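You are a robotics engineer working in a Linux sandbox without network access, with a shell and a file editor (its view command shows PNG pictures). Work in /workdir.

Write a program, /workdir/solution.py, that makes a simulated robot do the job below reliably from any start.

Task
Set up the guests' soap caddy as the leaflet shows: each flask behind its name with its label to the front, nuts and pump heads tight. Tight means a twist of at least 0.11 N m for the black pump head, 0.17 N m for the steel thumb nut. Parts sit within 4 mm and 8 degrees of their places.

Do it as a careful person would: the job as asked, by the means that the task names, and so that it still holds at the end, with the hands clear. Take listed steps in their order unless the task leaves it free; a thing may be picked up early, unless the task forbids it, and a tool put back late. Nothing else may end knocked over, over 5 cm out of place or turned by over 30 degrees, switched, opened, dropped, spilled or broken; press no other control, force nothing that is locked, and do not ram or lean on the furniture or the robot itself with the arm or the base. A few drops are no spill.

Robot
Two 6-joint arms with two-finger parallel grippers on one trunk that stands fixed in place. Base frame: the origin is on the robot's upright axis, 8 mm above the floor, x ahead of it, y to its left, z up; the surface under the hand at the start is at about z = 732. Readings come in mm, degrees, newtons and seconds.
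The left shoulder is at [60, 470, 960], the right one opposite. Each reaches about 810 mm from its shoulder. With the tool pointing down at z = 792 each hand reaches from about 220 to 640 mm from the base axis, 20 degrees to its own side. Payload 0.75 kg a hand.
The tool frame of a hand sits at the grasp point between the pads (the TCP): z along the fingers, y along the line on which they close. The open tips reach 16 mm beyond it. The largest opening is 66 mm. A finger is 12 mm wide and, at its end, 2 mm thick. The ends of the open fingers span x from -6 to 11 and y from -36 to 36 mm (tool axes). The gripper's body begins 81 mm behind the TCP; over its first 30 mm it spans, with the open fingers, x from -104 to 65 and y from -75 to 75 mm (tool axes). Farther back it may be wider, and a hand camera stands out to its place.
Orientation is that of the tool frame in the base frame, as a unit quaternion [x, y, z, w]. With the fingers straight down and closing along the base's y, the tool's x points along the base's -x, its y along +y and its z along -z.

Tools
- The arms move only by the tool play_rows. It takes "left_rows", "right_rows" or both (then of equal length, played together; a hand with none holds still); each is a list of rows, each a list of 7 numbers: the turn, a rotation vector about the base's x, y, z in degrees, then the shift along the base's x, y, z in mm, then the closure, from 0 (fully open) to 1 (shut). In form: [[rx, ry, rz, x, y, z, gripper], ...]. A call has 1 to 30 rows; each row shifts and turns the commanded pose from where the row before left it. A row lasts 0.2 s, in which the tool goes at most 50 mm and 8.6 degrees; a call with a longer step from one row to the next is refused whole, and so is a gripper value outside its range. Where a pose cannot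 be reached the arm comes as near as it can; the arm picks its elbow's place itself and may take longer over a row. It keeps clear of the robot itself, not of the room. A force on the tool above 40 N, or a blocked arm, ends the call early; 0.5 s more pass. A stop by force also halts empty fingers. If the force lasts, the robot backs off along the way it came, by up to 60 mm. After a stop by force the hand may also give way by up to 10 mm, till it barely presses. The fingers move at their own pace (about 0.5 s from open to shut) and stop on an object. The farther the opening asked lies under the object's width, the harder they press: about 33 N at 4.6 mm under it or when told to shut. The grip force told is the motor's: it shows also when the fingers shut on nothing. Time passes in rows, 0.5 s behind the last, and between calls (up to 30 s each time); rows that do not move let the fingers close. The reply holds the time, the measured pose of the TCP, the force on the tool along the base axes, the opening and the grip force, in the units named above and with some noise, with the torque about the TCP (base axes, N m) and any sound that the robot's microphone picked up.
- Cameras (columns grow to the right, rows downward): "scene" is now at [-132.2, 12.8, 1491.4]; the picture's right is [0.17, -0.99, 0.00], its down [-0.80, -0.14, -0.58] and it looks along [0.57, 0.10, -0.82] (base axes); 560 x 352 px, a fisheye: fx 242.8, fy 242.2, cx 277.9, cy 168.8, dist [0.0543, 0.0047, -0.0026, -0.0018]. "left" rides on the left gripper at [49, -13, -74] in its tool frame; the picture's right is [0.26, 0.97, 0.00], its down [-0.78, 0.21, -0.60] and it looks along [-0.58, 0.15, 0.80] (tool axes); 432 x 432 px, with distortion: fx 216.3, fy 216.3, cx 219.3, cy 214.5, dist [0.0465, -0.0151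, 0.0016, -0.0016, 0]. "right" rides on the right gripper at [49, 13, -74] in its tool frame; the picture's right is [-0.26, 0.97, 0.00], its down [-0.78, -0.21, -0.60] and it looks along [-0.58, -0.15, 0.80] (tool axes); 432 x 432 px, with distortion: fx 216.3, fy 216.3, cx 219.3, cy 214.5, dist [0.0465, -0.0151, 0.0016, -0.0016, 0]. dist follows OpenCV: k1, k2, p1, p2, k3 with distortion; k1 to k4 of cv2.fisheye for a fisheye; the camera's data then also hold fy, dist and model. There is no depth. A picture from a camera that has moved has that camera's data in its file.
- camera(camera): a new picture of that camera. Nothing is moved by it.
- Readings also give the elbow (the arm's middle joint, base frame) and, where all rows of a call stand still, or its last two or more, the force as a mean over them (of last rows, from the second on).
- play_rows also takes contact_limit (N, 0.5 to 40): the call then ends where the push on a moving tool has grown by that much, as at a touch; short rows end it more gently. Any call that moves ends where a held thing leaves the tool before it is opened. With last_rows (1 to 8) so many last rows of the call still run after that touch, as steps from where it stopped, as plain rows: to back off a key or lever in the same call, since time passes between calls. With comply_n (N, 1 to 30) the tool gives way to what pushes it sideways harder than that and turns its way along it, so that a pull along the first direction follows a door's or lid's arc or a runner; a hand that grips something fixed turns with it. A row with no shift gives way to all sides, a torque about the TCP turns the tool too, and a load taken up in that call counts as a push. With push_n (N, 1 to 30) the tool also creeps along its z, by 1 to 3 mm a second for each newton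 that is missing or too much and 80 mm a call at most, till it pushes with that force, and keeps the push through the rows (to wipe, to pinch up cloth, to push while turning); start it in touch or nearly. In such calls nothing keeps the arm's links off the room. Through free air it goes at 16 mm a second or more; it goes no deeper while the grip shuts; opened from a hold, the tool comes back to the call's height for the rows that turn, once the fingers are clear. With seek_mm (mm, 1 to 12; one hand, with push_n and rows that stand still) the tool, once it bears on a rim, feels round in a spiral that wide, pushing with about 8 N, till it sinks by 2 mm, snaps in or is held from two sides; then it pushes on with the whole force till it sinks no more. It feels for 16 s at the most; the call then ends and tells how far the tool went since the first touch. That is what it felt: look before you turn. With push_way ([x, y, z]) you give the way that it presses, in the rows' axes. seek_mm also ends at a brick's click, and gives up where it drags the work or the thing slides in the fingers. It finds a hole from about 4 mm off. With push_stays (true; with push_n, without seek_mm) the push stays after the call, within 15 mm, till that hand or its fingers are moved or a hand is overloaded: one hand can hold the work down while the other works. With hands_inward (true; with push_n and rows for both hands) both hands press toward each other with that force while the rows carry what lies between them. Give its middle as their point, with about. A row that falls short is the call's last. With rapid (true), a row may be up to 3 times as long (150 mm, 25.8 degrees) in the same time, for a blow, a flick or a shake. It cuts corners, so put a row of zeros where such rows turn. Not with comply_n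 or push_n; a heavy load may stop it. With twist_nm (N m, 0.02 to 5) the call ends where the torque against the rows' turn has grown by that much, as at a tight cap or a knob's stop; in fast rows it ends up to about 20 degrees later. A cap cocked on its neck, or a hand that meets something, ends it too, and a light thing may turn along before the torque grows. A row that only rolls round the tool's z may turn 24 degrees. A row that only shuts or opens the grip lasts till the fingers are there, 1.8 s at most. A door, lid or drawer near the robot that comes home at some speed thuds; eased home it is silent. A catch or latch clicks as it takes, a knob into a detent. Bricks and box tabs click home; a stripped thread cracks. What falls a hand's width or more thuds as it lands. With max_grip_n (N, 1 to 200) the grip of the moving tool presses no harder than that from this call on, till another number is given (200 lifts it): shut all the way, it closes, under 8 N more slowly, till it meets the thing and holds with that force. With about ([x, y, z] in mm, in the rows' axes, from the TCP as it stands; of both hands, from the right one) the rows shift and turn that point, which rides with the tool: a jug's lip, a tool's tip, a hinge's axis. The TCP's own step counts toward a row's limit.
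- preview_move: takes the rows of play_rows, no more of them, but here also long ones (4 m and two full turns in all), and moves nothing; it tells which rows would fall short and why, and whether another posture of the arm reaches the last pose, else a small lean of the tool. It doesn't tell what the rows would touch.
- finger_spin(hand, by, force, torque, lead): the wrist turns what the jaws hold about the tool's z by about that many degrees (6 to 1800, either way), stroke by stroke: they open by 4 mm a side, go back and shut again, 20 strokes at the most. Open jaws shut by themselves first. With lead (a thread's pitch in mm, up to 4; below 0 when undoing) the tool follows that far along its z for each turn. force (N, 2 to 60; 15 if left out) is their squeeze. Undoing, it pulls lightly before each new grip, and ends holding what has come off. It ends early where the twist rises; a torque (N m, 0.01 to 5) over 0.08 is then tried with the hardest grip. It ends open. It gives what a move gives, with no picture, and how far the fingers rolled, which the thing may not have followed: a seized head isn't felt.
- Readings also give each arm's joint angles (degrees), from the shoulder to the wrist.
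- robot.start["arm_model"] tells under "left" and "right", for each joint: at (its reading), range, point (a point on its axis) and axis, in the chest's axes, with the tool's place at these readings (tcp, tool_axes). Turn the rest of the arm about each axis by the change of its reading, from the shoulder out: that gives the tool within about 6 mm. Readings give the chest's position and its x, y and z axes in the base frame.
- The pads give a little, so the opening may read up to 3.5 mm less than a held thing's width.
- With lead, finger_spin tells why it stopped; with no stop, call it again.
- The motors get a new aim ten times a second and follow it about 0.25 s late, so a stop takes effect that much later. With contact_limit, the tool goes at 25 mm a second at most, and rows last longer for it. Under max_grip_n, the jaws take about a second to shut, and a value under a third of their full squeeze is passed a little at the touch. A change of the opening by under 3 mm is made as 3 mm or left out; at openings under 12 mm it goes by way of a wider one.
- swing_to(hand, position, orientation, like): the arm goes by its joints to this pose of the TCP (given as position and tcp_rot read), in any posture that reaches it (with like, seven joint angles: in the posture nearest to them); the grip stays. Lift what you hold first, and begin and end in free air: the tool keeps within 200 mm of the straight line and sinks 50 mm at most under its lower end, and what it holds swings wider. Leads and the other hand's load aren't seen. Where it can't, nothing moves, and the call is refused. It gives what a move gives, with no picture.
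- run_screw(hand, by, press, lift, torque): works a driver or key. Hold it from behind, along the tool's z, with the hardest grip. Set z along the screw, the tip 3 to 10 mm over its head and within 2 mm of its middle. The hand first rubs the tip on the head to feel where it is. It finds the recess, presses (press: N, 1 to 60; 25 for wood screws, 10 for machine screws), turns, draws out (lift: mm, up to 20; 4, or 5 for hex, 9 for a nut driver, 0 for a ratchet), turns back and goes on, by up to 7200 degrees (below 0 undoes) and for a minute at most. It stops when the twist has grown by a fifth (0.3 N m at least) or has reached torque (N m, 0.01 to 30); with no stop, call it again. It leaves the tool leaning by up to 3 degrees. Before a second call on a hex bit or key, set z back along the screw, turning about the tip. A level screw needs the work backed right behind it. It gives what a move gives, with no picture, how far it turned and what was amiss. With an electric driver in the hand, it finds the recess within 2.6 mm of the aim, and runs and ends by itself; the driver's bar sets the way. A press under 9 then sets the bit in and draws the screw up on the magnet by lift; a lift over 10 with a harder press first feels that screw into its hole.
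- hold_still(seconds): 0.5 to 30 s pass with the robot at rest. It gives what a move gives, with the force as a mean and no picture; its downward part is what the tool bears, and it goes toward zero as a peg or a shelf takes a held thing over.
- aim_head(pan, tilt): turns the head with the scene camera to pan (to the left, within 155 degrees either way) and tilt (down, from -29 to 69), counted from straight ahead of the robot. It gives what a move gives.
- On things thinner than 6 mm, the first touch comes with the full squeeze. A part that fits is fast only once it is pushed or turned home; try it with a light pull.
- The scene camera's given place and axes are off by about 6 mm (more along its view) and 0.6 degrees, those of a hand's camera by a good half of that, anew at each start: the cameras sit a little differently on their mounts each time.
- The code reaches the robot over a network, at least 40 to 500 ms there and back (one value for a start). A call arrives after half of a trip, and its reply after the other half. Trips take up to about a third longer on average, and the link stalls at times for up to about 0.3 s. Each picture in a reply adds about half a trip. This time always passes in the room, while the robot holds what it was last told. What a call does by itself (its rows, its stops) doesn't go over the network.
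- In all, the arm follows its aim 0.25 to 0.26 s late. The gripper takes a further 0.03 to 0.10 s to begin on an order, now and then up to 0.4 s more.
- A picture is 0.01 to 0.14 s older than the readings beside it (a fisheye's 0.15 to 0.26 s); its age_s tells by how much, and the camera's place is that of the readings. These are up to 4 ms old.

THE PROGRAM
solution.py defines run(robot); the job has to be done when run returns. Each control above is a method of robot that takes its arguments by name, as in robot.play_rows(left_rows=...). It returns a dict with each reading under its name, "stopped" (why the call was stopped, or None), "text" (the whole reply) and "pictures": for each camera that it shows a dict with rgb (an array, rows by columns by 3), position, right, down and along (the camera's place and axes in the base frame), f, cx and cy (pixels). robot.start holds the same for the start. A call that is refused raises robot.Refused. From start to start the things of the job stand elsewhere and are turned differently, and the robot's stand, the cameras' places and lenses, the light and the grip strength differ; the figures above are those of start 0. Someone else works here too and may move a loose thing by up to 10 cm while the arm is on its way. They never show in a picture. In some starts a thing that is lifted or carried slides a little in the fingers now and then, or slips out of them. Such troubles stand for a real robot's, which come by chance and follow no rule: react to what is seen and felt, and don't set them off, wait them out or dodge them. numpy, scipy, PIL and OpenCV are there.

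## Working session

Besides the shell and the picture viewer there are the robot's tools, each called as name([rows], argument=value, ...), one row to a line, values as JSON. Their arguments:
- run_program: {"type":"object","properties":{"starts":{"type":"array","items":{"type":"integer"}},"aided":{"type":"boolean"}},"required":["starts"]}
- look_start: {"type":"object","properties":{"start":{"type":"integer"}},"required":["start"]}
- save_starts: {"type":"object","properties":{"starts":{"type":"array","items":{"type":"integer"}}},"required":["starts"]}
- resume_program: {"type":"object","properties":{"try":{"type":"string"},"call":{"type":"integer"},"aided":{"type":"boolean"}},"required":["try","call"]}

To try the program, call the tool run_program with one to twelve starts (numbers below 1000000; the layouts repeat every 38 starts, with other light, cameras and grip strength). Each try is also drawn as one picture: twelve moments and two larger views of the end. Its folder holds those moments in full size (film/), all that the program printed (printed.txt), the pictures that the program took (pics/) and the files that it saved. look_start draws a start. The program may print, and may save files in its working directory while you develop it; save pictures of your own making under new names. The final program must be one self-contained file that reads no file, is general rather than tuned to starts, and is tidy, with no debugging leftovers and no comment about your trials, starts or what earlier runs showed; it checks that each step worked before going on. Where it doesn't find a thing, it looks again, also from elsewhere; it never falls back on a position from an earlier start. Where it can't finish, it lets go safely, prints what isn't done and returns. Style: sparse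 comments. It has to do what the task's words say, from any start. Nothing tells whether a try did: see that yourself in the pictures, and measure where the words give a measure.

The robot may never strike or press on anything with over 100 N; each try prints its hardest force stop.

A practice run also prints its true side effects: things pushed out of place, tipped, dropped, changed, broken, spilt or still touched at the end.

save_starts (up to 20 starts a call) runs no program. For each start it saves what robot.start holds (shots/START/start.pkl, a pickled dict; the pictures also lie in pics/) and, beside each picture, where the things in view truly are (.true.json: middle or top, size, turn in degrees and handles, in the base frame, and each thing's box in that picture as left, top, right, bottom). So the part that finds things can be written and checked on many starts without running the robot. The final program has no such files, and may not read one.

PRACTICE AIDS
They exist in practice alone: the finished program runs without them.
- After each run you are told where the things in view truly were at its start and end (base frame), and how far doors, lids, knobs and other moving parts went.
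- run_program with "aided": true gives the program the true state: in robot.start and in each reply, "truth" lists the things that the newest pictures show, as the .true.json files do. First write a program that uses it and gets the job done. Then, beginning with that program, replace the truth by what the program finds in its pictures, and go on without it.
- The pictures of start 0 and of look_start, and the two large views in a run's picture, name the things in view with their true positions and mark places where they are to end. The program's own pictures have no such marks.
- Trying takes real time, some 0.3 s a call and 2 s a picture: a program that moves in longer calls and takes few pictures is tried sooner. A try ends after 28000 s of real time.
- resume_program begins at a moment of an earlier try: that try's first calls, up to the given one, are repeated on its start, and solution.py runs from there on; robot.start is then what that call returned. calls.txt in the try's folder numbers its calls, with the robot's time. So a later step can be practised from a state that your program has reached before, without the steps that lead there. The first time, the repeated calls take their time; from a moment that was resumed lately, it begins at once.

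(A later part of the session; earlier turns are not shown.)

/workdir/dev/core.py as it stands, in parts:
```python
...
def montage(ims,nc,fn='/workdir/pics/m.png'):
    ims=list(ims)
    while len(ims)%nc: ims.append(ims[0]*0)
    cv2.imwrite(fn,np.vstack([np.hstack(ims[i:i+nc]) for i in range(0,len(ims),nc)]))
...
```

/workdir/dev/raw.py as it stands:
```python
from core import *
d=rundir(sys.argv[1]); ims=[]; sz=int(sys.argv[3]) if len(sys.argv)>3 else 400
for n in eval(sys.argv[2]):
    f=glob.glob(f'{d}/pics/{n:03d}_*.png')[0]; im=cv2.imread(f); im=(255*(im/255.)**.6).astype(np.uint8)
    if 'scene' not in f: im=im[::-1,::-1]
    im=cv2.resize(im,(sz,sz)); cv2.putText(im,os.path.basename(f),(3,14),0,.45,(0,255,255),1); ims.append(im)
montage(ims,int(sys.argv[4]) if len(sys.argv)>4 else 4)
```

View /workdir/pics/m.png

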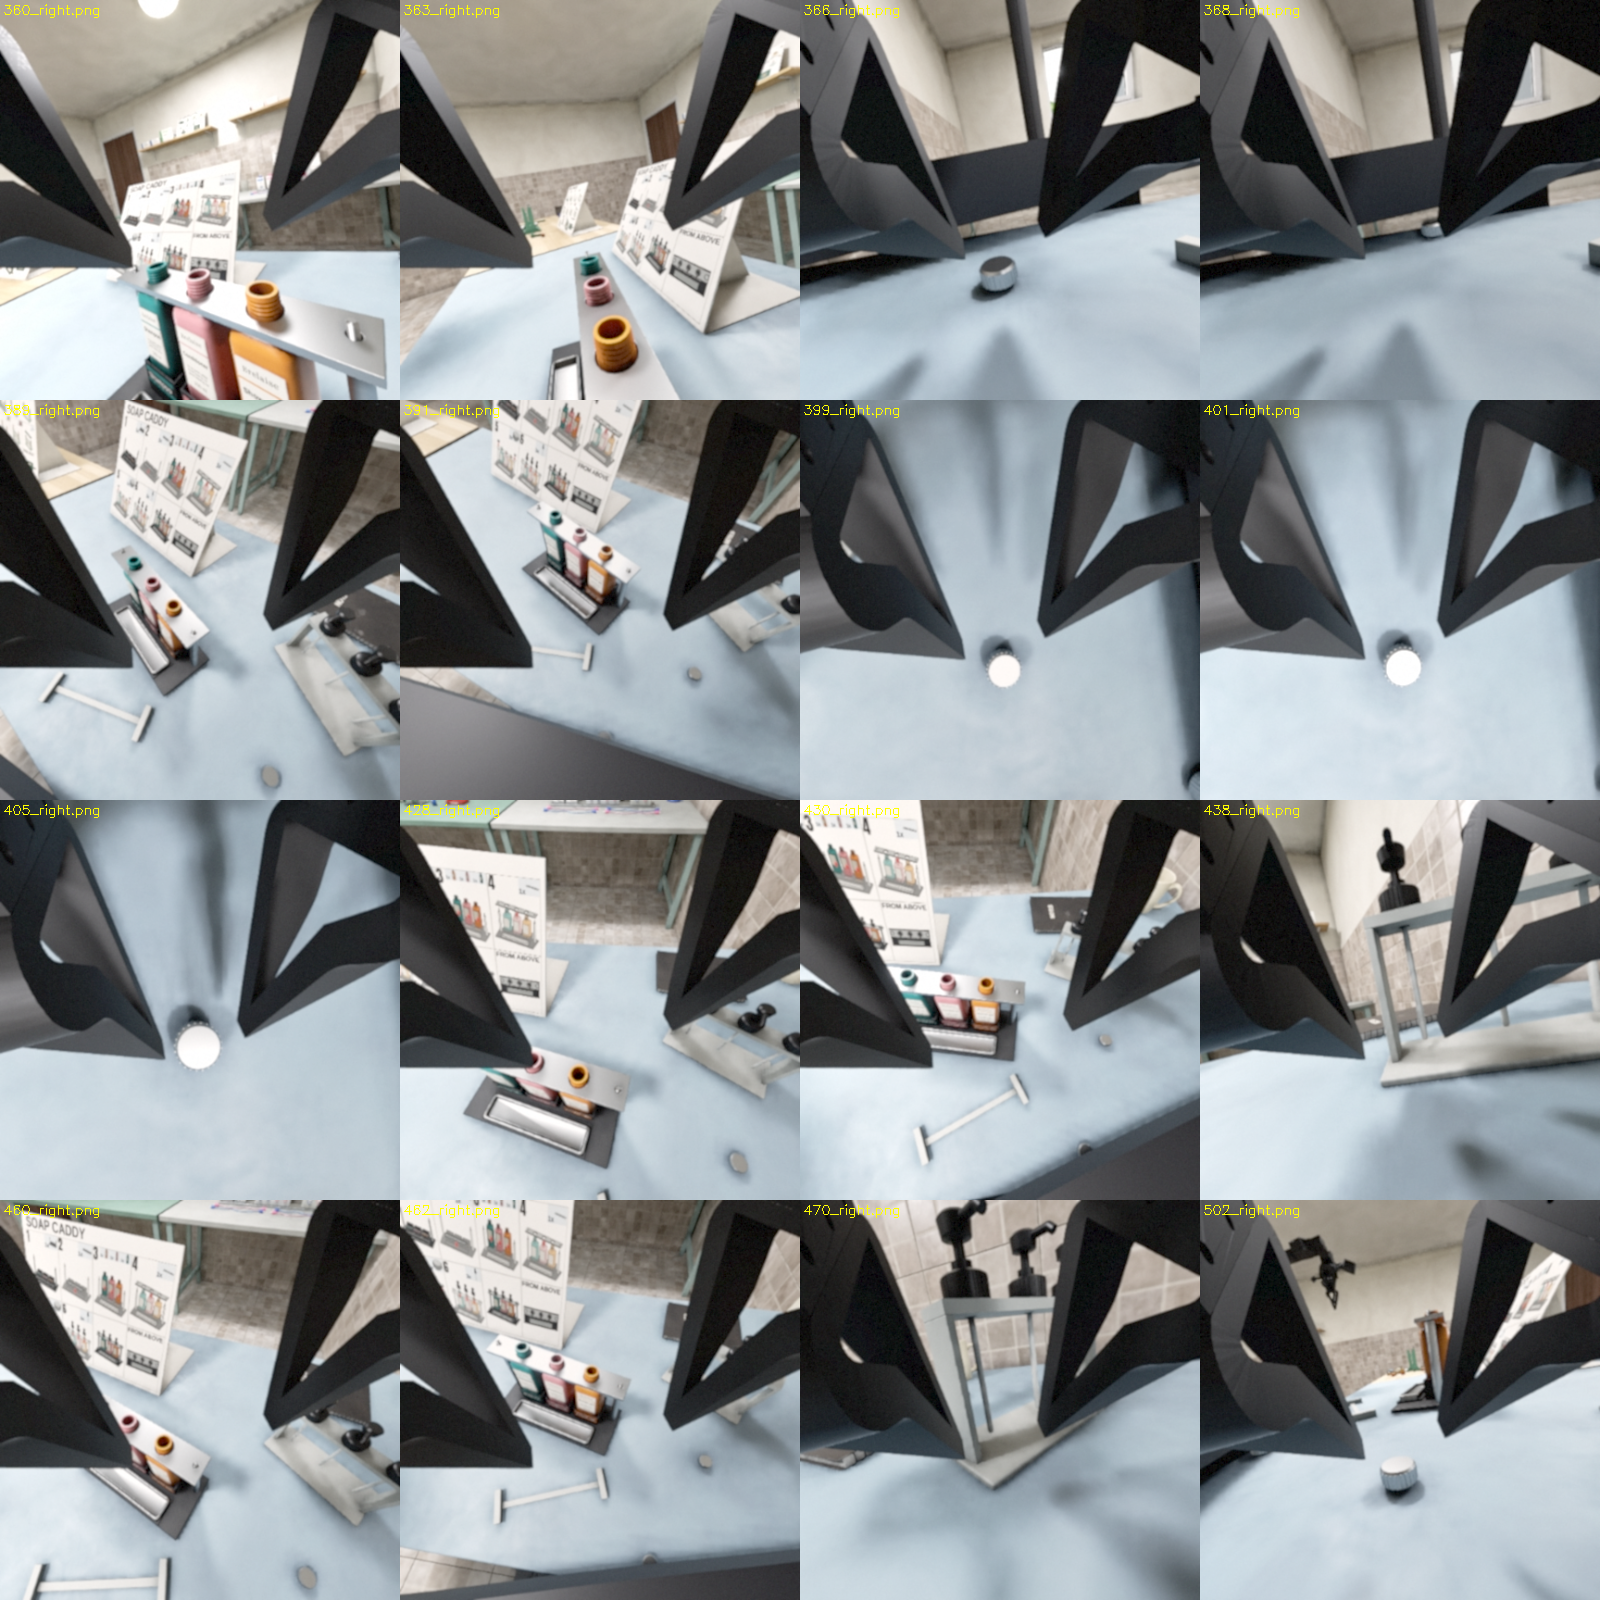

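```bash
cd /workdir; ls runs/075_start1014/pics | grep png | sort -n | tail -52 | tr '\n' ' ' | sed 's/.png//g'; echo; cat dev/core.py | head -80; cat src/45_room.py src/48_search.py
```

```text
859_left 869_left 878_left 885_left 892_left 900_left 907_left 914_left 927_left 934_left 941_left 949_left 959_left 967_left 977_left 985_left 992_left 993_right 997_scene 1000_left 1002_left 1004_left 1006_left 1008_left 1011_right 1013_right 1015_right 1017_right 1019_right 1022_right 1028_scene 1031_left 1033_left 1035_left 1037_left 1039_left 1042_right 1044_right 1046_right 1048_right 1050_right 1053_scene 1056_left 1058_left 1060_left 1062_left 1064_left 1067_right 1069_right 1071_right 1073_right 1075_right 
import glob,sys,os
os.environ.setdefault('OPENBLAS_NUM_THREADS','1')
sys.path.insert(0,'/workdir/dev')
import pickle,time,json
from lib0 import loadshots,scatter,watchdog,extra
for _f in sorted(glob.glob('/workdir/src/*.py')):
    exec(compile(open(_f).read(),_f,'exec'))
def _tr(self,o,a,s): self.outline,self.agreement,self.surprise=o,a,s
Match.trace=_tr; Match.surprise=0.
np.set_printoptions(suppress=True,linewidth=200,precision=1)
cv2.setNumThreads(1)
def rundir(k): return sorted(glob.glob(f'/workdir/runs/{k}*'))[-1]
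def draw(pic,marks=(),size=(432,432),roi=None,gam=0.6,text=''):
    im=(255*(pic.rgb[...,::-1]/255.)**gam).astype(np.uint8).copy()
    m=(pic.free<.5); im[m,0]=np.minimum(im[m,0].astype(int)+25,255)
    H,W=im.shape[:2]; x0,y0,x1,y1=0,0,W,H
    if roi is not None:
        lo,hi=roi.min(0),roi.max(0); c=(lo+hi)/2; asp=size[0]/size[1]; w=min(max(hi[0]-lo[0]+16,(hi[1]-lo[1]+16)*asp),W,H*asp); h=w/asp
        x0=int(np.clip(c[0]-w/2,0,W-w)); y0=int(np.clip(c[1]-h/2,0,H-h)); x1=x0+int(w); y1=y0+int(h)
    sc=np.array(size)/[x1-x0,y1-y0]
    im=cv2.resize(im[y0:y1,x0:x1],size,interpolation=cv2.INTER_CUBIC)
    for px,good in marks:
        for p,g in zip(px,good):
            q=((p-[x0,y0]+.5)*sc-.5)
            cv2.circle(im,(int(q[0]*8),int(q[1]*8)),8 if sc[0]>2.2 else 3,(0,255,0) if g>.3 else (0,0,255),-1,cv2.LINE_AA,3)
    if not pic.fisheye: im=im[::-1,::-1].copy()
    for i,t in enumerate(text.split('\n')):
        cv2.putText(im,t,(3,14+15*i),0,.45,(0,0,0),3); cv2.putText(im,t,(3,14+15*i),0,.45,(0,255,255),1)
    return im
def montage(ims,nc,fn='/workdir/pics/m.png'):
    ims=list(ims)
    while len(ims)%nc: ims.append(ims[0]*0)
    cv2.imwrite(fn,np.vstack([np.hstack(ims[i:i+nc]) for i in range(0,len(ims),nc)]))
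KIND={'black bottle caddy':'caddy','steel drip dish':'dish','silver lock plate':'plate','grey plate rest':'rest','grey drying stand':'stand','teal shampoo flask':'teal flask','pink conditioner flask':'pink flask','orange shower gel flask':'orange flask','steel thumb nut':'nut','black pump head':'pump'}
def tpose(t):
    p=shift(*t['centre'])@spin(t['yaw'])
    return p@shift(0,7,25) if 'pump' in t['name'] else p@shift(0,0,-t['size'][2]/2)
def true_poses(T):
    out={}; n={'nut':list(NUTS),'pump':list(PUMPS)}
    for t in T:
        k=KIND.get(t['name'])
        if k: out[n[k].pop(0) if k in n else k]=tpose(t)
    return out
# ---------------------------------------------------------------- room to move

def surface_points(solids, spacing=5):
    rng, points = np.random.default_rng(0), []
    for solid in solids:
        hull = ConvexHull(solid.points)
        found = [np.linspace(a, b, int(norm(a - b) / 2) + 2) for a, b in solid.ends]
        for corners in solid.points[hull.simplices]:
            area = norm(np.cross(corners[1] - corners[0], corners[2] - corners[0])) / 2
            found.append(rng.dirichlet((1, 1, 1), int(area / spacing ** 2)) @ corners)
        found = np.concatenate(found)
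        for hole in solid.holes:
            found = found[(found @ hole.planes[:, :3].T + hole.planes[:, 3]).max(1) > 0.01]
        points.append(found[np.unique(np.round(found / spacing), axis=0, return_index=True)[1]])
    return np.concatenate(points)


class Bulk:
    """Convex pieces in the tool's frame, each with the distance that it should keep from things."""

    def __init__(self, opening, load=None):
        pieces = [(solid.points, 15) for solid in HAND]
        for side in (-1, 1):
            tip, joint = box((-2, 9), (0, 2), (16,)), box((-6.5, 11.5), (1.5, 6.5), (3,))
            knuckle = box((-22, 21), (6, 25), (-40,))
            for points, want in ((np.r_[tip, joint], 2), (np.r_[joint, knuckle], 6),
                                 (np.r_[knuckle, box(27.5, (7, 26.5), (-79, -50))], 10)):
                pieces.append(((points + [0, opening / 2, 0]) * [1, side, 1], want))
        if load is not None:
            pieces.append((load, 12))
        planes = [np.unique(ConvexHull(points).equations.round(4), axis=0) for points, _ in pieces]
        self.planes = np.array([np.resize(k, (max(map(len, planes)), 4)) for k in planes], np.float32)
        self.corners = np.array([np.resize(points, (16, 3)) for points, _ in pieces])
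        self.want = vec(*[want for _, want in pieces])


def hand_points(tool, opening):
    fingers = [(FINGER_POINTS + [0, opening / 2, 0]) * [1, side, 1] for side in (-1, 1)]
    return apply(tool, np.concatenate([HAND_POINTS, *fingers]))


def arm_points(hand, tool, opening):
    frames = arm_frames(hand, joints_for(hand, tool))
    return np.r_[hand_points(tool, opening), apply(frames[2], FOREARM_POINTS)]


POINTS = {name: surface_points(solids) for name, solids in SHAPES.items()}
CORNERS = {name: box(*zip(points.min(0), points.max(0))) for name, points in POINTS.items()}
HAND_POINTS, FINGER_POINTS = surface_points(HAND, 12), surface_points(FINGERS[1])
FOREARM_POINTS = surface_points([Solid(box(60, 60, (-40, FOREARM)))], 20)
# The edge of the robot's own platform, with the distance that the arms keep from it.
PLATFORM_POINTS = surface_points([Solid(box((130, 184), 610, (765, 842)))], 8)


class Room:
    """What a hand has to keep clear of."""

    def __init__(self, world, without=(), more=()):
        clouds = [apply(world.pose(name), POINTS[name]) for name in world.things() if name not in without]
        points = np.concatenate([PLATFORM_POINTS, *clouds, *more])
        self.points = points[np.argsort(points[:, 2])].astype(np.float32)
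        self.heights, self.floor = self.points[:, 2].copy(), world.pose("table")[2, 3]

    def gaps(self, bulk, tool):
        corners = apply(tool, bulk.corners)
        gaps = corners[..., 2].min(1) - self.floor
        near = self.points[np.searchsorted(self.heights, np.float32(self.floor + gaps.min() - 40)):]
        low, high = corners.min((0, 1)) - 40, corners.max((0, 1)) + 40
        near = near[(near[:, 1] > low[1]) & (near[:, 1] < high[1]) & (near[:, 0] > low[0]) & (near[:, 0] < high[0])]
        planes = (bulk.planes @ inverse(tool)).astype(np.float32)
        return np.minimum(gaps, (planes[..., :3] @ near.T + planes[..., 3:]).max(1).min(1, initial=40))

    def crowding(self, bulk, tool, extra=0):
        gaps = self.gaps(bulk, tool)
        grazing = np.maximum(5 - gaps[:len(HAND)], 0).sum() / 2
        return BLOCKED if gaps.min() < 0 else np.sum(np.maximum(1 - gaps / (bulk.want + extra), 0) ** 2) * 3 + grazing


def route(world, room, bulk, hand, goal):
    """Joint angles along a clear way to a tool pose, by a lazily checked road map; None if there is none."""
    rng, scale, start = np.random.default_rng(0), vec(9, 9, 6, 3.5, 3.5, 1.6), world.pose(hand)
    nodes = [world.joints_at(hand, start), world.joints_at(hand, goal)]
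    vias = [raised(end, height) for end in (start, goal) for height in (30, 70, 120, 180, 250)]
    vias += [end @ shift(0, 0, -back) for end in (start, goal) for back in (40, 100)]
    for share in np.clip(rng.uniform(-0.3, 1.3, 50), 0, 1):
        between = world.tool_at(hand, nodes[0] + share * (nodes[1] - nodes[0]))
        vias.append(shift(rng.uniform((-130, -80, 0), (50, 80, 240))) @ between)
    vias = [world.within_reach(hand, via) for via in vias]
    nodes = np.array(nodes + [world.joints_at(hand, via) for via in vias if world.strain(hand, via) < BLOCKED])
    lengths = norm((nodes[:, None] - nodes) * scale, axis=2)
    tight = np.array([0, 0] + [room.crowding(bulk, world.tool_at(hand, q), 18) for q in nodes[2:]])
    costs, checked = lengths + 40 + 30 * (tight[:, None] + tight), {}

    def between(i, j, stride):
        return np.linspace(nodes[i], nodes[j], int(lengths[i, j] / stride) + 2)[1:]

    for _ in range(600):
        before, path = dijkstra(costs, indices=0, return_predecessors=True)[1], [1]
        while path[0] != 0:
            path.insert(0, before[path[0]])
        edges = list(zip(path, path[1:]))
        fresh = [edge for edge in edges if frozenset(edge) not in checked]
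        if not fresh:
            clear = all(checked[frozenset(edge)] < BLOCKED for edge in edges)
            return np.concatenate([between(*edge, 45) for edge in edges]) if clear else None
        (i, j), total = fresh[0], 0
        for q in rng.permutation(between(i, j, 22)[:-1]):
            total += room.crowding(bulk, world.tool_at(hand, q), 18)
            if total >= BLOCKED:
                break
        checked[frozenset((i, j))] = total
        costs[i, j] = costs[j, i] = costs[i, j] + 60 * total
    return None
# ---------------------------------------------------------------- searching the table

CELL = 3
GRID = np.stack(np.mgrid[120:930:CELL, -840:780:CELL], axis=-1).astype(np.float32)
SYMMETRY = {"dish": 180, "plate": 180, "stand": 180, "flask": 90, "nut": 1}


def tint_of(name):
    finish = FINISHES[SHAPES[name][0].finish]
    return finish if finish in TINTS else None


def depth_map(picture, bodies, tint):
    """How far one sees past the known bodies; not at all where they have the tint that is sought."""
    rows, columns = picture.free.shape
    pixels = np.stack(np.meshgrid(np.arange(1.5, columns, 4), np.arange(1.5, rows, 4)), axis=-1)
    depth, finish = cast(bodies, picture.pose[:3, 3], picture.rays(pixels))
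    depth[np.array([name.split()[0] == tint for name in FINISHES])[finish]] = 0
    depth = np.minimum(depth, 2000).astype(np.float32).reshape(pixels.shape[:2])
    return cv2.resize(cv2.erode(depth, np.ones((3, 3))), (columns, rows), interpolation=cv2.INTER_NEAREST)


def plan_view(picture, depth, tint, height):
    """A picture laid on the grid at a height: where it shows, and its tint or its edges' doubled angles."""
    points = np.dstack([GRID, np.full(GRID.shape[:2], height, np.float32)])
    pixels = picture.project(points).astype(np.float32)
    shown = picture.shows(points) & (sample(depth, pixels) > norm(points - picture.pose[:3, 3], axis=2) - 5)
    if tint:
        return shown, shown * sample(picture.tint(tint), pixels)
    tone = sample(picture.tone, cv2.resize(pixels, None, fx=2, fy=2)) * np.float32([1, 2, 2])
    slope = (cv2.Scharr(tone, cv2.CV_32F, 0, 1) + 1j * cv2.Scharr(tone, cv2.CV_32F, 1, 0)) / 32
    edges = np.sum(slope ** 2, axis=2) / (np.sum(np.abs(slope) ** 2, axis=2) + (0.012 + picture.grain) ** 2)
    return shown, shown * edges.reshape(len(GRID), 2, -1, 2).mean((1, 3))


def table_edge(views, floor):
    """The outline of the table top."""
    shown, bare = (sum(k) for k in zip(*[plan_view(*view, "bare", floor) for view in views]))
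    bare = cv2.morphologyEx(np.uint8(bare > 0.45 * shown + 0.4), cv2.MORPH_OPEN, np.ones((7, 7)))
    return cv2.convexHull(GRID[bare == bare.max()])


def label_signs(picture, bodies, flask):
    """For each face of the first body: up to 1 if it shows a label, down to -1 if it is bare."""
    patch = np.stack(np.meshgrid(np.linspace(-11, 11, 5), -22.6, np.linspace(52, 92, 7)), axis=-1).reshape(-1, 3)
    eye, tint, signs = picture.pose[:3, 3], picture.tint(tint_of(flask)), np.zeros(4)
    for face in range(4):
        pose = bodies[0][1] @ spin(90 * face)
        points = apply(pose, patch)
        facing, seen = np.mean(unit(points - eye) @ pose[:3, 1]), picture.sees(points, bodies)
        if facing > 0.08 and seen.mean() > 0.3:
            sign = np.clip(1.25 - 5 * sample(tint, picture.project(points[seen])).mean(), -1, 1)
            signs[face] = sign * seen.mean() * np.clip(4 * facing - 0.7 if sign > 0 else 3 * facing - 0.2, 0, 1)
    return signs


def gleam(picture, others, pose):
    """From 0 to 1, how sure it is that the dish is there and not just its dark recess, which has the same edges."""
    points = apply(pose, box(range(-75, 76, 10), range(-16, 17, 8), (13,)))
    light = sample(picture.tone, picture.project(points))[picture.sees(points, others), 0]
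    return np.clip(5 * light.mean() - 0.5, 0, 1) if len(light) > 8 else 1


def stencil(name, attitude):
    """Level layers of points, with weights for a tint or with doubled angles for edges."""
    tint, solids = tint_of(name), SHAPES[name]
    if tint:
        solids = [solid for solid in solids if FINISHES[solid.finish] == tint]
        corners = apply(attitude, np.concatenate([solid.points for solid in solids]))
        low, high = corners.min(0), corners.max(0)
        plane = np.stack(np.mgrid[low[0] - 12:high[0] + 12:1.5, low[1] - 12:high[1] + 12:1.5, 0:1], axis=-1)[:, :, 0]
        planes = [plane + height * UP for height in low[2] + (high[2] - low[2]) * vec(0.12, 0.38, 0.64, 0.9)]
        inside = enclosed(solids, attitude, planes)
        for plane, section in zip(planes, inside):
            ring = (cv2.distanceTransform(np.uint8(~section), cv2.DIST_L2, 3) < 7) & ~section
            weights = (section - (0.8 if name in PUMPS else 0.5) * ring * section.sum() / ring.sum()) / inside.sum()
            yield plane[0, 0, 2], plane[section | ring], weights[section | ring]
        return
    eye = apply(inverse(attitude), 1e4 * UP)
    ends = apply(attitude, np.concatenate([solid.edges(eye) for solid in solids if solid.drawn]))
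    ends = ends[np.abs(ends[:, 0, 2] - ends[:, 1, 2]) < 0.5]
    lines = [np.linspace(a, b, int(norm(a - b)) + 2) for a, b in ends]
    points, ways = np.concatenate([k[1:] for k in lines]), np.concatenate([np.diff(k, axis=0) for k in lines])
    weights = (unit(ways) @ [1j, -1, 0]) ** 2 * norm(ways, axis=1) / norm(ways, axis=1).sum()
    for height in np.unique(points[:, 2].round()):
        layer = points[:, 2].round() == height
        if layer.mean() > 0.15:
            yield height, points[layer], weights[layer]


def likely_poses(views, floor, area, name, attitude, count):
    """The places on the table where a thing in this attitude agrees best with (picture, depth map) views."""
    tint, layers, peaks = tint_of(name), [], []
    for height, points, weights in stencil(name, attitude):
        shown, cue = (sum(k) for k in zip(*[plan_view(*view, tint, floor + height) for view in views]))
        fields = np.float32([cue.real, cue.imag, shown] / (shown + 1.5) ** (0.3 if tint else 1))
        layers.append((points, weights, [cv2.GaussianBlur(field, (0, 0), 0.6) for field in fields]))
    radius = max(norm(points[:, :2], axis=1).max() for points, _, _ in layers)
    period, half = SYMMETRY.get(kind(name), 360) if tilt_of(attitude) < 5 else 360, int(radius / CELL) + 1
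    border, stride = np.int32((area - GRID[0, 0])[..., ::-1] / CELL), 10 if tint else 5 + radius / 60
    allowed = cv2.fillConvexPoly(np.zeros(GRID.shape[:2], np.float32), border, 1)
    for yaw in np.linspace(0, period, int(period * RAD * radius / stride) + 1, endpoint=False):
        score = np.zeros(GRID.shape[:2], np.float32)
        for points, weights, fields in layers:
            cells = tuple(np.rint(apply(spin(yaw), points)[:, :2].T / CELL).astype(int) + half)
            turned = weights * np.exp(2j * yaw * RAD * (not tint))
            for field, values in zip(fields, (turned.real, turned.imag, -0.08 * np.abs(weights))):
                kernel = np.zeros((2 * half + 1,) * 2, np.float32)
                np.add.at(kernel, cells, values)
                score += cv2.filter2D(field, -1, kernel, borderType=cv2.BORDER_CONSTANT) if values.any() else 0
        score *= allowed
        for _ in range(count):
            i, j = np.unravel_index(score.argmax(), score.shape)
            peaks.append((score[i, j], GRID[i, j], yaw))
            score[max(i - 6, 0):i + 7, max(j - 6, 0):j + 7] = 0
    chosen, apart = [], max(radius / 2, 18)
    for score, point, yaw in sorted(peaks, key=lambda peak: -peak[0]):
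        if all(norm(point - at) > apart or abs(wrap(yaw - turned, period)) > 30 for _, at, turned in chosen):
            chosen.append((score, point, yaw))
    return [(score, shift(*point, 0) @ spin(yaw) @ attitude) for score, point, yaw in chosen[:count]]
```

```bash
cd /workdir && sed -n 110,270p src/47_plans.py; cat dev/t40.py; cat dev/mkdev.sh; grep -n "PLATFORM" src/*
```

```text
    return all(norm(world.pose(name)[:3, 3] - pose[:3, 3]) > 20 for name in world.things() if name != but)


def cheaper(*moves):
    return min(moves, key=lambda move: move.cost)


def seats_of(task):
    """A pump's nozzle ends as it was set on; it faces the front as on the leaflet wherever a grip allows that."""
    yaws = [(0, yaw) for yaw in task.yaws]
    yaws += [(15 + abs(yaw) / 60, yaw) for yaw in range(-160, 181, 20) if task.parts == PUMPS]
    return [Move(cost, None, task.holder, task.local @ spin(yaw), True) for cost, yaw in yaws]


class Planner:
    """Finds a grip that takes a part from where it is to its seat, or else to a place in between."""

    def __init__(self, world, name, held=None, shunned=()):
        self.world, self.name, self.room = world, name, Room(world, [name])
        self.exits, self.leeway = ([], 4 + overhang(held) * (name not in PUMPS)) if held else (self.ways_out(), 0)
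        options = [(cost + shunned.count(grip[:3]), grip) for cost, grip in ways_to_hold(name)]
        self.first = [(0, held)] if held else self.usable(self.exits, options)

    def ways_out(self):
        """The part's present place, with the ways that free it."""
        world, is_pump = self.world, self.name in PUMPS
        here, pose = Move(0, None, world.parent[self.name], world.local[self.name]), world.pose(self.name)
        own = apply(pose, POINTS[self.name])
        above = self.room.points[self.room.heights > own[:, 2].min() + 17]
        overhead, around, found = cKDTree(above[:, :2]), cKDTree(above), []
        if here.holder not in ("table", "rest") or overhead.query(own[:, :2])[0].min() > 5:
            # The pads square up a nut that lies a little askew to them.
            yaws = (0, 15, -15, 30, -30) if self.name in NUTS and 40 < tilt_of(pose) < 135 else (0,)
            axis = shift(apply(here.local, 10 * UP))
            return [here._replace(cost=abs(k) / 8, local=axis @ spin(k) @ inverse(axis) @ here.local) for k in yaws]

        def caught(points):
            return enclosed(SHAPES["stand"][2:], world.pose("stand"), points).sum() if "stand" in world.local else 0

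        rise, margin = (7, 18) if is_pump else (3, 8)
        first_gap = around.query(own + rise * UP)[0].min()
        for bearing, veer in itertools.product(range(0, 360, 15), (0,) if is_pump else (0, -0.5, 0.5, -1, 1)):
            way = apply(spin(bearing + heading(pose[:3, 2]) * is_pump), (1, 0, 0))
            # It is not sure on which side of a near thing a pump's tube lies, so that is drawn out lengthwise.
            cost, aside = abs(veer) / 2 + 10 * np.sin(bearing * RAD) ** 2 * (is_pump and first_gap < 8), []
            for distance in range(0, 160, 4):
                aside.append(nudged(pose, np.r_[veer * distance * UP, distance * way + rise * UP]) @ inverse(pose))
                moved = apply(aside[-1], own)
                gap = around.query(moved, distance_upper_bound=20)[0].min()
                scraping = gap < min(first_gap - 1.5, 5) or caught(moved) > caught(own)
                cost += 0.08 + max(12 - gap, 0) / 40 + 3 * scraping
                if cost > 25 or abs(veer) * distance > 30:
                    break
                if overhead.query(moved[:, :2], distance_upper_bound=20)[0].min() > margin:
                    found.append(here._replace(cost=cost, aside=aside))
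                    break
        return ranked(found)[:6] or [here._replace(cost=25)]

    def reaching(self, place, options):
        """Adds to each grip's cost that of reaching a place with it. Also gives tool poses that have to be clear."""
        pose, final = self.world.pose(place.holder) @ place.local, kind(self.name) * place.final
        costs, grips = zip(*options)
        tools = pose @ np.array([tipped(pose, grip, 3) @ grip.tool if final == "dish" else grip.tool for grip in grips])
        back, left = APPROACH * (not final or final in THREADS), np.array([grip.hand == "left" for grip in grips])

        def strain(poses):
            result = np.zeros(len(poses))
            for hand, chosen in zip(HANDS, (left, ~left)):
                result[chosen] = self.world.strain(hand, poses[chosen])
            return result

        lifted = raised(place.aside[-1] @ tools, lift_from(place.holder, self.name))
        costs = 2 * sum(map(strain, (tools, lifted, backed(tools, back)))) + costs + place.cost
        costs += BLOCKED * (tools[:, 2, 2] > 0)
        if final == "dish":
            costs += strain(pose @ np.array([tipped(pose, grip, 9) @ grip.tool for grip in grips])).clip(0, 4)
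        if final == "plate":
            costs += (np.maximum(np.abs(tools[:, 2, 1]) / RAD - 8, 0) / 2.5) ** 2
            costs += [BLOCKED * (grip.handling != HANDLING["plate"] or overhang(grip) > 16) for grip in grips]
        if final in THREADS:
            costs += np.minimum(strain(pose @ spin(-45) @ inverse(pose) @ tools), 0.5 if final == "pump" else 3)
        return costs, np.stack([tools, raised(place.aside[-1] @ tools, 25), backed(tools, back / 2)], axis=1)

    def crowded(self, cost, grip, tools):
        """On the dish's wall the jaws also need room to shut, or they would take the caddy's rim along."""
        shutting = [(grip.handling.width + 4, tools[0])] * (self.name == "dish")
        for opening, tool in [(grip.handling.opening, tool) for tool in tools] + shutting:
            if cost < BLOCKED:
                cost += self.room.crowding(bulk_for(opening), raised(tool, self.leeway))
        return cost

    def usable(self, places, options):
        """The grips that work at one of the places, the cheapest first."""
        costs, tools = map(np.array, zip(*[self.reaching(place, options) for place in places]))
        return ranked((min(self.crowded(costs[i, k], grip, tools[i, k]) for i in np.argsort(costs[:, k])[:5]), grip)
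                      for k, (_, grip) in enumerate(options))

    def direct(self, places, options, bound=BLOCKED):
        """The cheapest move to one of the places with one of the grips."""
        move = Move(bound)
        for place in places if options else ():
            costs, tools = self.reaching(place, options)
            for k in some(sorted(np.nonzero(costs < move.cost)[0], key=costs.item), 25):
                if costs[k] < move.cost:
                    grip = options[k][1]
                    move = cheaper(move, place._replace(cost=self.crowded(costs[k], grip, tools[k]), grip=grip))
        return move

    def by_way_of(self, stops, last, move):
        """A move to a stop from which one of the last grips goes on, if both are cheaper than the given move."""
        legs = [(self.reaching(stop, self.first)[0].min(), self.reaching(stop._replace(cost=0), last)[0].min(), stop)
                for stop in some(stops, 400)]
        for least, rest, stop in some(ranked((there + onward, onward, stop) for there, onward, stop in legs), 60):
            there = self.direct([stop] * int(least < move.cost), self.first, move.cost - rest - 0.3)
            if there.grip:
                onward = self.direct([stop._replace(cost=0)], last, move.cost - there.cost)
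                move = there._replace(cost=there.cost + onward.cost) if onward.grip else move
        return move

    def best(self, seats):
        lying = tilt_of(self.world.pose(self.name)) > 40
        if lying:
            seats = seats + [stop._replace(cost=stop.cost + 2) for stop in some(self.stops(), 40)]
        move = self.direct(seats, self.first)
        if not self.first or move.cost < min(self.first[0][0], 6 * lying) + 3 + 3 * lying:
            return move
        last = self.usable(seats, [option for option in ways_to_hold(self.name) if option[0] < 5])
        if last and not lying:
            move = self.by_way_of(self.stops(), last, move)
        if last and kind(self.name) in LYING and (lying or move.cost > 15):
            move = self.by_way_of(self.free_spots(LYING[kind(self.name)]), last, move)
        if not move.grip and self.name in NUTS and tilt_of(self.world.pose(self.name)) > 135:
            slanted = [(0, grip) for _, grip in ways_to_hold(self.name) if grip.lean == 135]
            move = self.by_way_of(self.free_spots(TUMBLED_NUT[1:2]), slanted, move)
        return move

    def stops(self):
        """Where the part can be left upright for a while."""
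        world, name = self.world, self.name
        if name == "plate" and "rest" in world.local:
            return [Move(4, None, "rest", shift(0, y, REST_TOP) @ spin(yaw)) for y in (0, -12, 12, -18, 18)
                    for yaw in (0, 180)] + self.free_spots([np.eye(4)])
        if name not in PUMPS:
            return self.free_spots([np.eye(4)])
        return [Move(2, None, task.holder, task.local @ spin(yaw)) for task in STEPS[-1] for yaw in range(0, 360, 20)
                if vacant(world, world.pose(task.holder) @ task.local, name)]

    def free_spots(self, attitudes):
        """Places on the bare table, which cost more far away and close to other things."""
        tree, here, found = cKDTree(self.room.points[::3, :2]), self.world.pose(self.name)[:2, 3], []
        yaws = range(0, 360, 45)
        for x, y in itertools.product(range(250, 580, 40), range(-600, 601, 40)):
            if cv2.pointPolygonTest(self.world.table_edge, (x, y), True) > 90:
                for attitude, yaw in itertools.product(attitudes, yaws):
                    spot = shift(x, y, 0) @ spin(yaw) @ attitude
                    gap = tree.query(apply(spot, POINTS[self.name][::7])[:, :2], distance_upper_bound=60)[0].min()
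                    if gap > 20:
                        found.append(Move(2.5 + max(55 - gap, 0) / 15 + norm(here - (x, y)) / 600, None, "table", spot))
        return ranked(found)


from off import *
run,call,name=sys.argv[1],int(sys.argv[2]),sys.argv[3]
j=Off(run,call); w=j.world; w.forget(name); P=j.tour_pics(); t0=time.time(); j.take_stock(P,list(j.done.values()))
def rep():
    print(j.txt[-1:],[round(float(v),2) for v,_ in j.scores],f'{time.time()-t0:.0f}s')
    if name in w.local: p=w.pose(name,'table'); print(apply(p,8*UP),'axis',p[:3,2],tilt_of(p))
rep()
i=next(k for k,s in enumerate(j.S) if s['hand']=='scene')+len(P)
S=j.S[i:i+4]; print([s['tag'] for s in S]); P=[]
for s in S:
    j.cur=s; j.note(s['reply']); P.append(j.look(s['hand'],[k for k in ('caddy','stand') if k in w.local])[0])
j.search(P,name,BORNE_OUT/2); rep()
pickle.dump(w.state(),open("/tmp/w.pkl","wb")); print(w.pose("caddy")[:3,3],w.pose("stand")[:3,3])
p=Planner(w,name); print(len(p.first),[(round(c,1),g.hand,g.lean) for c,g in p.first[:8]])
for task in STEPS[3]:
    m=p.best(seats_of(task)); t=w.pose(name)@m.grip.tool; print(m.cost,m.grip[:3],m.holder,m.final,'closing axis',t[:3,1],'z',t[:3,2])
#!/bin/bash
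# mkdev.sh [resume-tuple]
cat > /workdir/solution.py <<EOT
import sys; sys.path.insert(0,'/workdir/dev')
from harness import *
def run(robot): devrun(robot,${2:-7000},${1:-None},${3:-None})
EOT
src/25_parts.py:111:PLATFORM = [Solid(box((-200, 175), 610, (770, 834)))]
src/45_room.py:52:PLATFORM_POINTS = surface_points([Solid(box((130, 184), 610, (765, 842)))], 8)
src/45_room.py:60:        points = np.concatenate([PLATFORM_POINTS, *clouds, *more])
src/50_arms.py:245:        bodies = [(SHAPES[name], self.world.pose(name)) for name in names] + [(PLATFORM, np.eye(4))]
```

```bash
cd /workdir/dev && cat ../runs/075_start1014/pics/430_right.json; echo; sed -n 1,60p ../src/30_pictures.py; cat off.py; python3 raw.py 075_start1014 "[1013,1015,1017,1022,1044,1046,1048,1069,1071,1073,1004,1060]" 400 4
```

```text
{"position": [271.7, -63.2, 1156.3], "right": [0.3569, 0.9337, -0.0257], "down": [0.8232, -0.3014, 0.4811], "along": [0.4415, -0.1929, -0.8763], "f": 216.3, "cx": 219.3, "cy": 214.5, "fy": 216.3, "dist": [0.0465, -0.0151, 0.0016, -0.0016, 0], "model": "radial", "age_s": 0.047}
# ---------------------------------------------------------------- pictures and their edges

def sample(image, pixels):
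    flat = np.asarray(pixels, np.float32).reshape(-1, 2)
    padded = np.resize(flat, (len(flat) // 1024 + 1, 1024, 2))
    values = cv2.remap(image, padded, None, cv2.INTER_LINEAR, borderMode=cv2.BORDER_CONSTANT)
    return values.reshape((-1,) + image.shape[2:])[:len(flat)].reshape(np.shape(pixels)[:-1] + image.shape[2:])


class Picture:
    def __init__(self, camera, data, readings):
        self.camera, self.readings, self.rgb = camera, readings, np.asarray(data["rgb"])[..., :3].astype(np.float32)
        self.given_pose = shift(data["position"])
        axes = np.array([data["right"], data["down"], data["along"]]).T
        self.given_pose[:3, :3] = Rotation.from_matrix(axes).as_matrix()
        self.pose = self.given_pose
        self.focal, self.centre = vec(data["f"], data.get("fy", data["f"])), vec(data["cx"], data["cy"])
        self.fisheye, self.lens = data.get("model") == "fisheye", np.array(data.get("dist", np.zeros(5)), float)
        red, green, blue = np.moveaxis(self.rgb / self.table_colour().astype(np.float32), 2, 0)
        light = (red + green + blue) / 3
        hues = cv2.GaussianBlur(np.dstack([blue - red, green - (red + blue) / 2, light + 0.3]), (0, 0), 0.9)
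        self.tone = np.dstack([cv2.GaussianBlur(light, (0, 0), 0.6), hues[..., :2] / hues[..., 2:]])
        self.slopes = [cv2.Scharr(self.tone, cv2.CV_32F, *order) / 32 for order in ((1, 0), (0, 1))]
        self.grain = 0.004 + 2 * float(np.median(np.abs(self.slopes[0][..., 0])))
        self.free = np.zeros(self.rgb.shape[:2], np.float32)
        self.free[3:-3, 3:-3] = 1

    def table_colour(self):
        """The table is the bluest of the large, light and even areas."""
        small = cv2.resize(self.rgb, None, fx=0.25, fy=0.25, interpolation=cv2.INTER_AREA)
        light = small.mean(2)
        even = cv2.morphologyEx(light, cv2.MORPH_GRADIENT, np.ones((3, 3))) < 0.15 * light
        colours = small[even & (light > 45) & (small[..., 0] > 0.5 * small[..., 1]) & (small.max(2) < 252)]
        if len(colours) < 20:
            return vec(130, 145, 155)
        blueness = colours[:, 2] / colours[:, 0]
        return np.median(colours[blueness >= 0.92 * np.percentile(blueness, 95)], axis=0)

    def to_pixels(self, local):
        if self.fisheye:
            off = norm(local[..., :2], axis=-1) + 1e-9
            angle = np.arctan2(off, local[..., 2])
            bent = local[..., :2] * (angle * np.polyval(np.r_[self.lens[::-1], 1], angle ** 2) / off)[..., None]
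        else:
            flat = np.clip(local[..., :2] / np.maximum(local[..., 2:], 1.0), -1.35, 1.35)
            x, y = flat[..., 0], flat[..., 1]
            k1, k2, p1, p2, k3 = self.lens
            r2 = x * x + y * y
            gain = 1 + r2 * (k1 + r2 * (k2 + r2 * k3)) + 2 * (p1 * y + p2 * x)
            bent = np.stack([x * gain + p2 * r2, y * gain + p1 * r2], axis=-1)
        return bent * self.focal + self.centre

    def project(self, points):
        return self.to_pixels(apply(inverse(self.pose), points))

    def rays(self, pixels):
        flat = ((np.asarray(pixels, float) - self.centre) / self.focal).reshape(-1, 1, 2)
        undo = cv2.fisheye.undistortPoints if self.fisheye else cv2.undistortPoints
        flat = undo(flat, np.eye(3), self.lens).reshape(-1, 2)
        return unit(np.c_[flat, np.ones(len(flat))]) @ self.pose[:3, :3].T
from core import *
def state(run,call=None):
    d=rundir(run); call=call or min(int(f.split('_')[-1][:-4]) for f in glob.glob(d+'/state_*.pkl') if int(f.split('_')[-1][:-4])>20)
    W,A,D=pickle.load(open(d+f'/state_{call}.pkl','rb')); w=World(); w.__dict__.update(W); return w
def why(w,name,n=12,hand=None):
    room=Room(w,[name]); out=[]
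    for c,g in ways_to_hold(name):
        if hand and g.hand!=hand: continue
        t=w.pose(name)@g.tool; J=[w.joints_at(g.hand,a) for a in (t,raised(t,28),backed(t,56))]
        m=min(np.minimum(j-JOINT_LOW,JOINT_HIGH-j).min() for j in J); gaps=np.min([room.gaps(bulk_for(g.handling.opening),a) for a in (t,raised(t,25),backed(t,28))],axis=0)
        out.append((-min(m,3)-min(gaps.min(),3),g.hand,g.lean,g.tool[:3,3],J[0],m,gaps.min(),gaps.argmin()))
    for o in sorted(out,key=lambda k:k[0])[:n]: print(*o[1:5],'margin %.0f gap %.0f piece %d'%o[5:])
class Off(Job):
    def __init__(self,run,call=None):
        d=rundir(run); self.dir=d; cs=sorted(int(f.split('_')[-1][:-4]) for f in glob.glob(d+'/state_*.pkl')); call=call or cs[0]
        self.S=[s for s in loadshots(d+'/shots.pkl') if int(s['tag'][1:].split(']')[0])>call]
        class R: start=self.S[0]['reply']
        super().__init__(R); W,A,D=pickle.load(open(d+f'/state_{call}.pkl','rb')); self.world.__dict__.update(W); self.__dict__.update(D); self.scores=[]; self.txt=[]
    def snap(self,camera): return Picture(camera,self.cur['pic'],self.readings)
    def pics(self,S):
        out=[]
        for s in S: self.cur=s; self.note(s['reply']); out.append(self.picture(s['hand']))
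        self.T={t['name']+str(np.round(np.array(t['centre'])/20)):t for s in S for t in s['truth'] or []}.values()
        return out
    def tour_pics(self):
        i=next(k for k,s in enumerate(self.S) if s['hand']=='scene'); j=next((k for k,s in enumerate(self.S) if k>i and (s['tag'].split()[2:] or s['hand']=='scene')),None)
        return self.pics(self.S[i:j])
    def tried(self,name,v): self.scores.append((v,self.world.pose(name)[:3,3]))
    def search(self,pics,name,*a):
        self.scores=[]; ok=super().search(pics,name,*a); w=self.world
        if not self.scores: return ok
        v,p=max(self.scores,key=lambda k:k[0]); o=[k for k,q in self.scores if norm(p-q)>25]
        c=[tpose(t) for t in self.T if KIND.get(t['name'],'?') in name]; e=min([norm(k[:3,3]-p) for k in c],default=0)
        self.txt.append(f'{name[:2] if name in FLASKS else kind(name)[:2]} {v*100:.0f}'+(f'/{max(o)*100:.0f}' if o else '')+('' if ok else ' NO')+(f' e{e:.0f}' if e>14 else '')); return ok
```

View /workdir/pics/m.png

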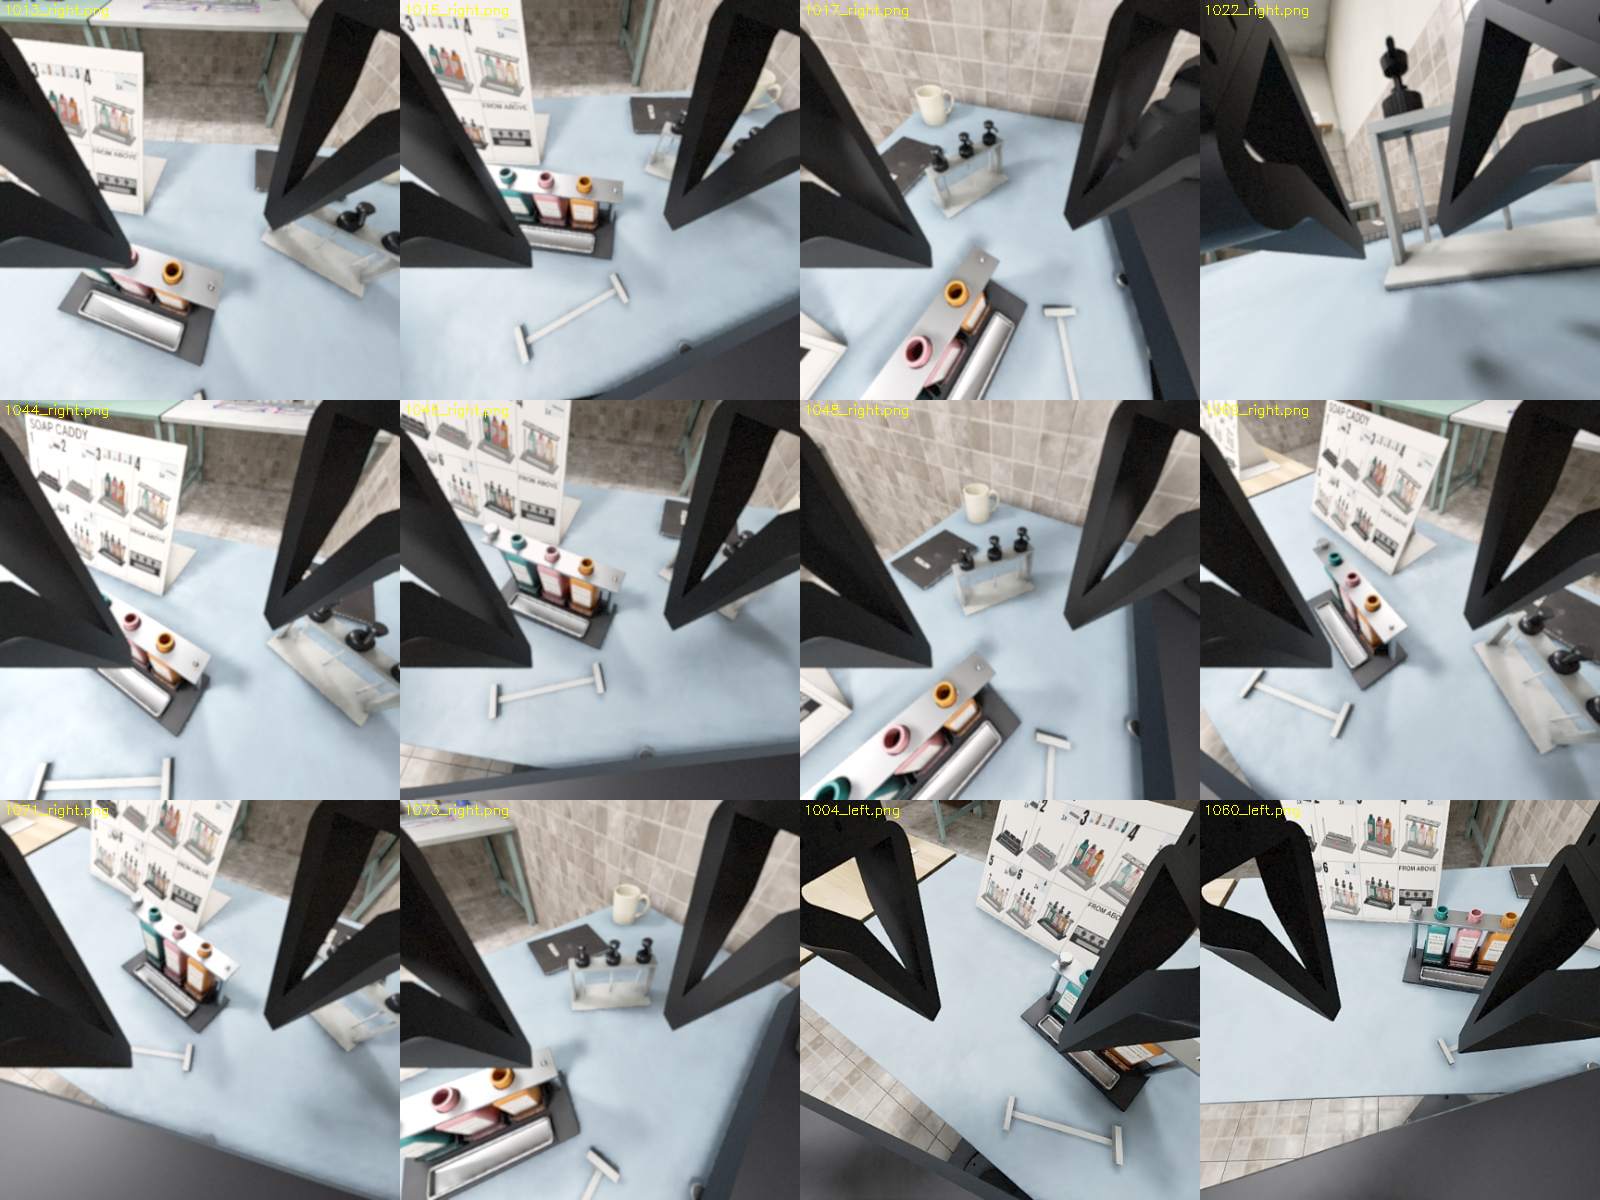

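```bash
cd /workdir/dev && cat > ends.py <<'E'
from core import *
ims=[]
for d in sorted(glob.glob(f'/workdir/runs/{sys.argv[1]}_*')):
    im=cv2.imread(sorted(glob.glob(d+'/film/*.png'))[-1]); hsv=cv2.cvtColor(im,cv2.COLOR_BGR2HSV)
    H,W=im.shape[:2]; m=(abs(hsv[...,0].astype(int)-88)<9)&(hsv[...,1]>140)&(hsv[...,2]>35); m[:int(H*.33)]=0; m[:,:int(W*.35)]=0; m[:,int(W*.65):]=0
    y,x=np.median(np.argwhere(m),axis=0).astype(int) if m.any() else (H//2,W//2); r=W//12
    im=cv2.resize(im[y-int(r*.75):y+int(r*.75),x-r//2-r//8:x+r+r//2-r//8],(400,300),interpolation=cv2.INTER_CUBIC)
    cv2.putText(im,d[-9:],(3,14),0,.5,(0,0,255),1); ims.append(im)
print(H,W); montage(ims,4)
E
python3 ends.py 075
```

```text
400 640
```

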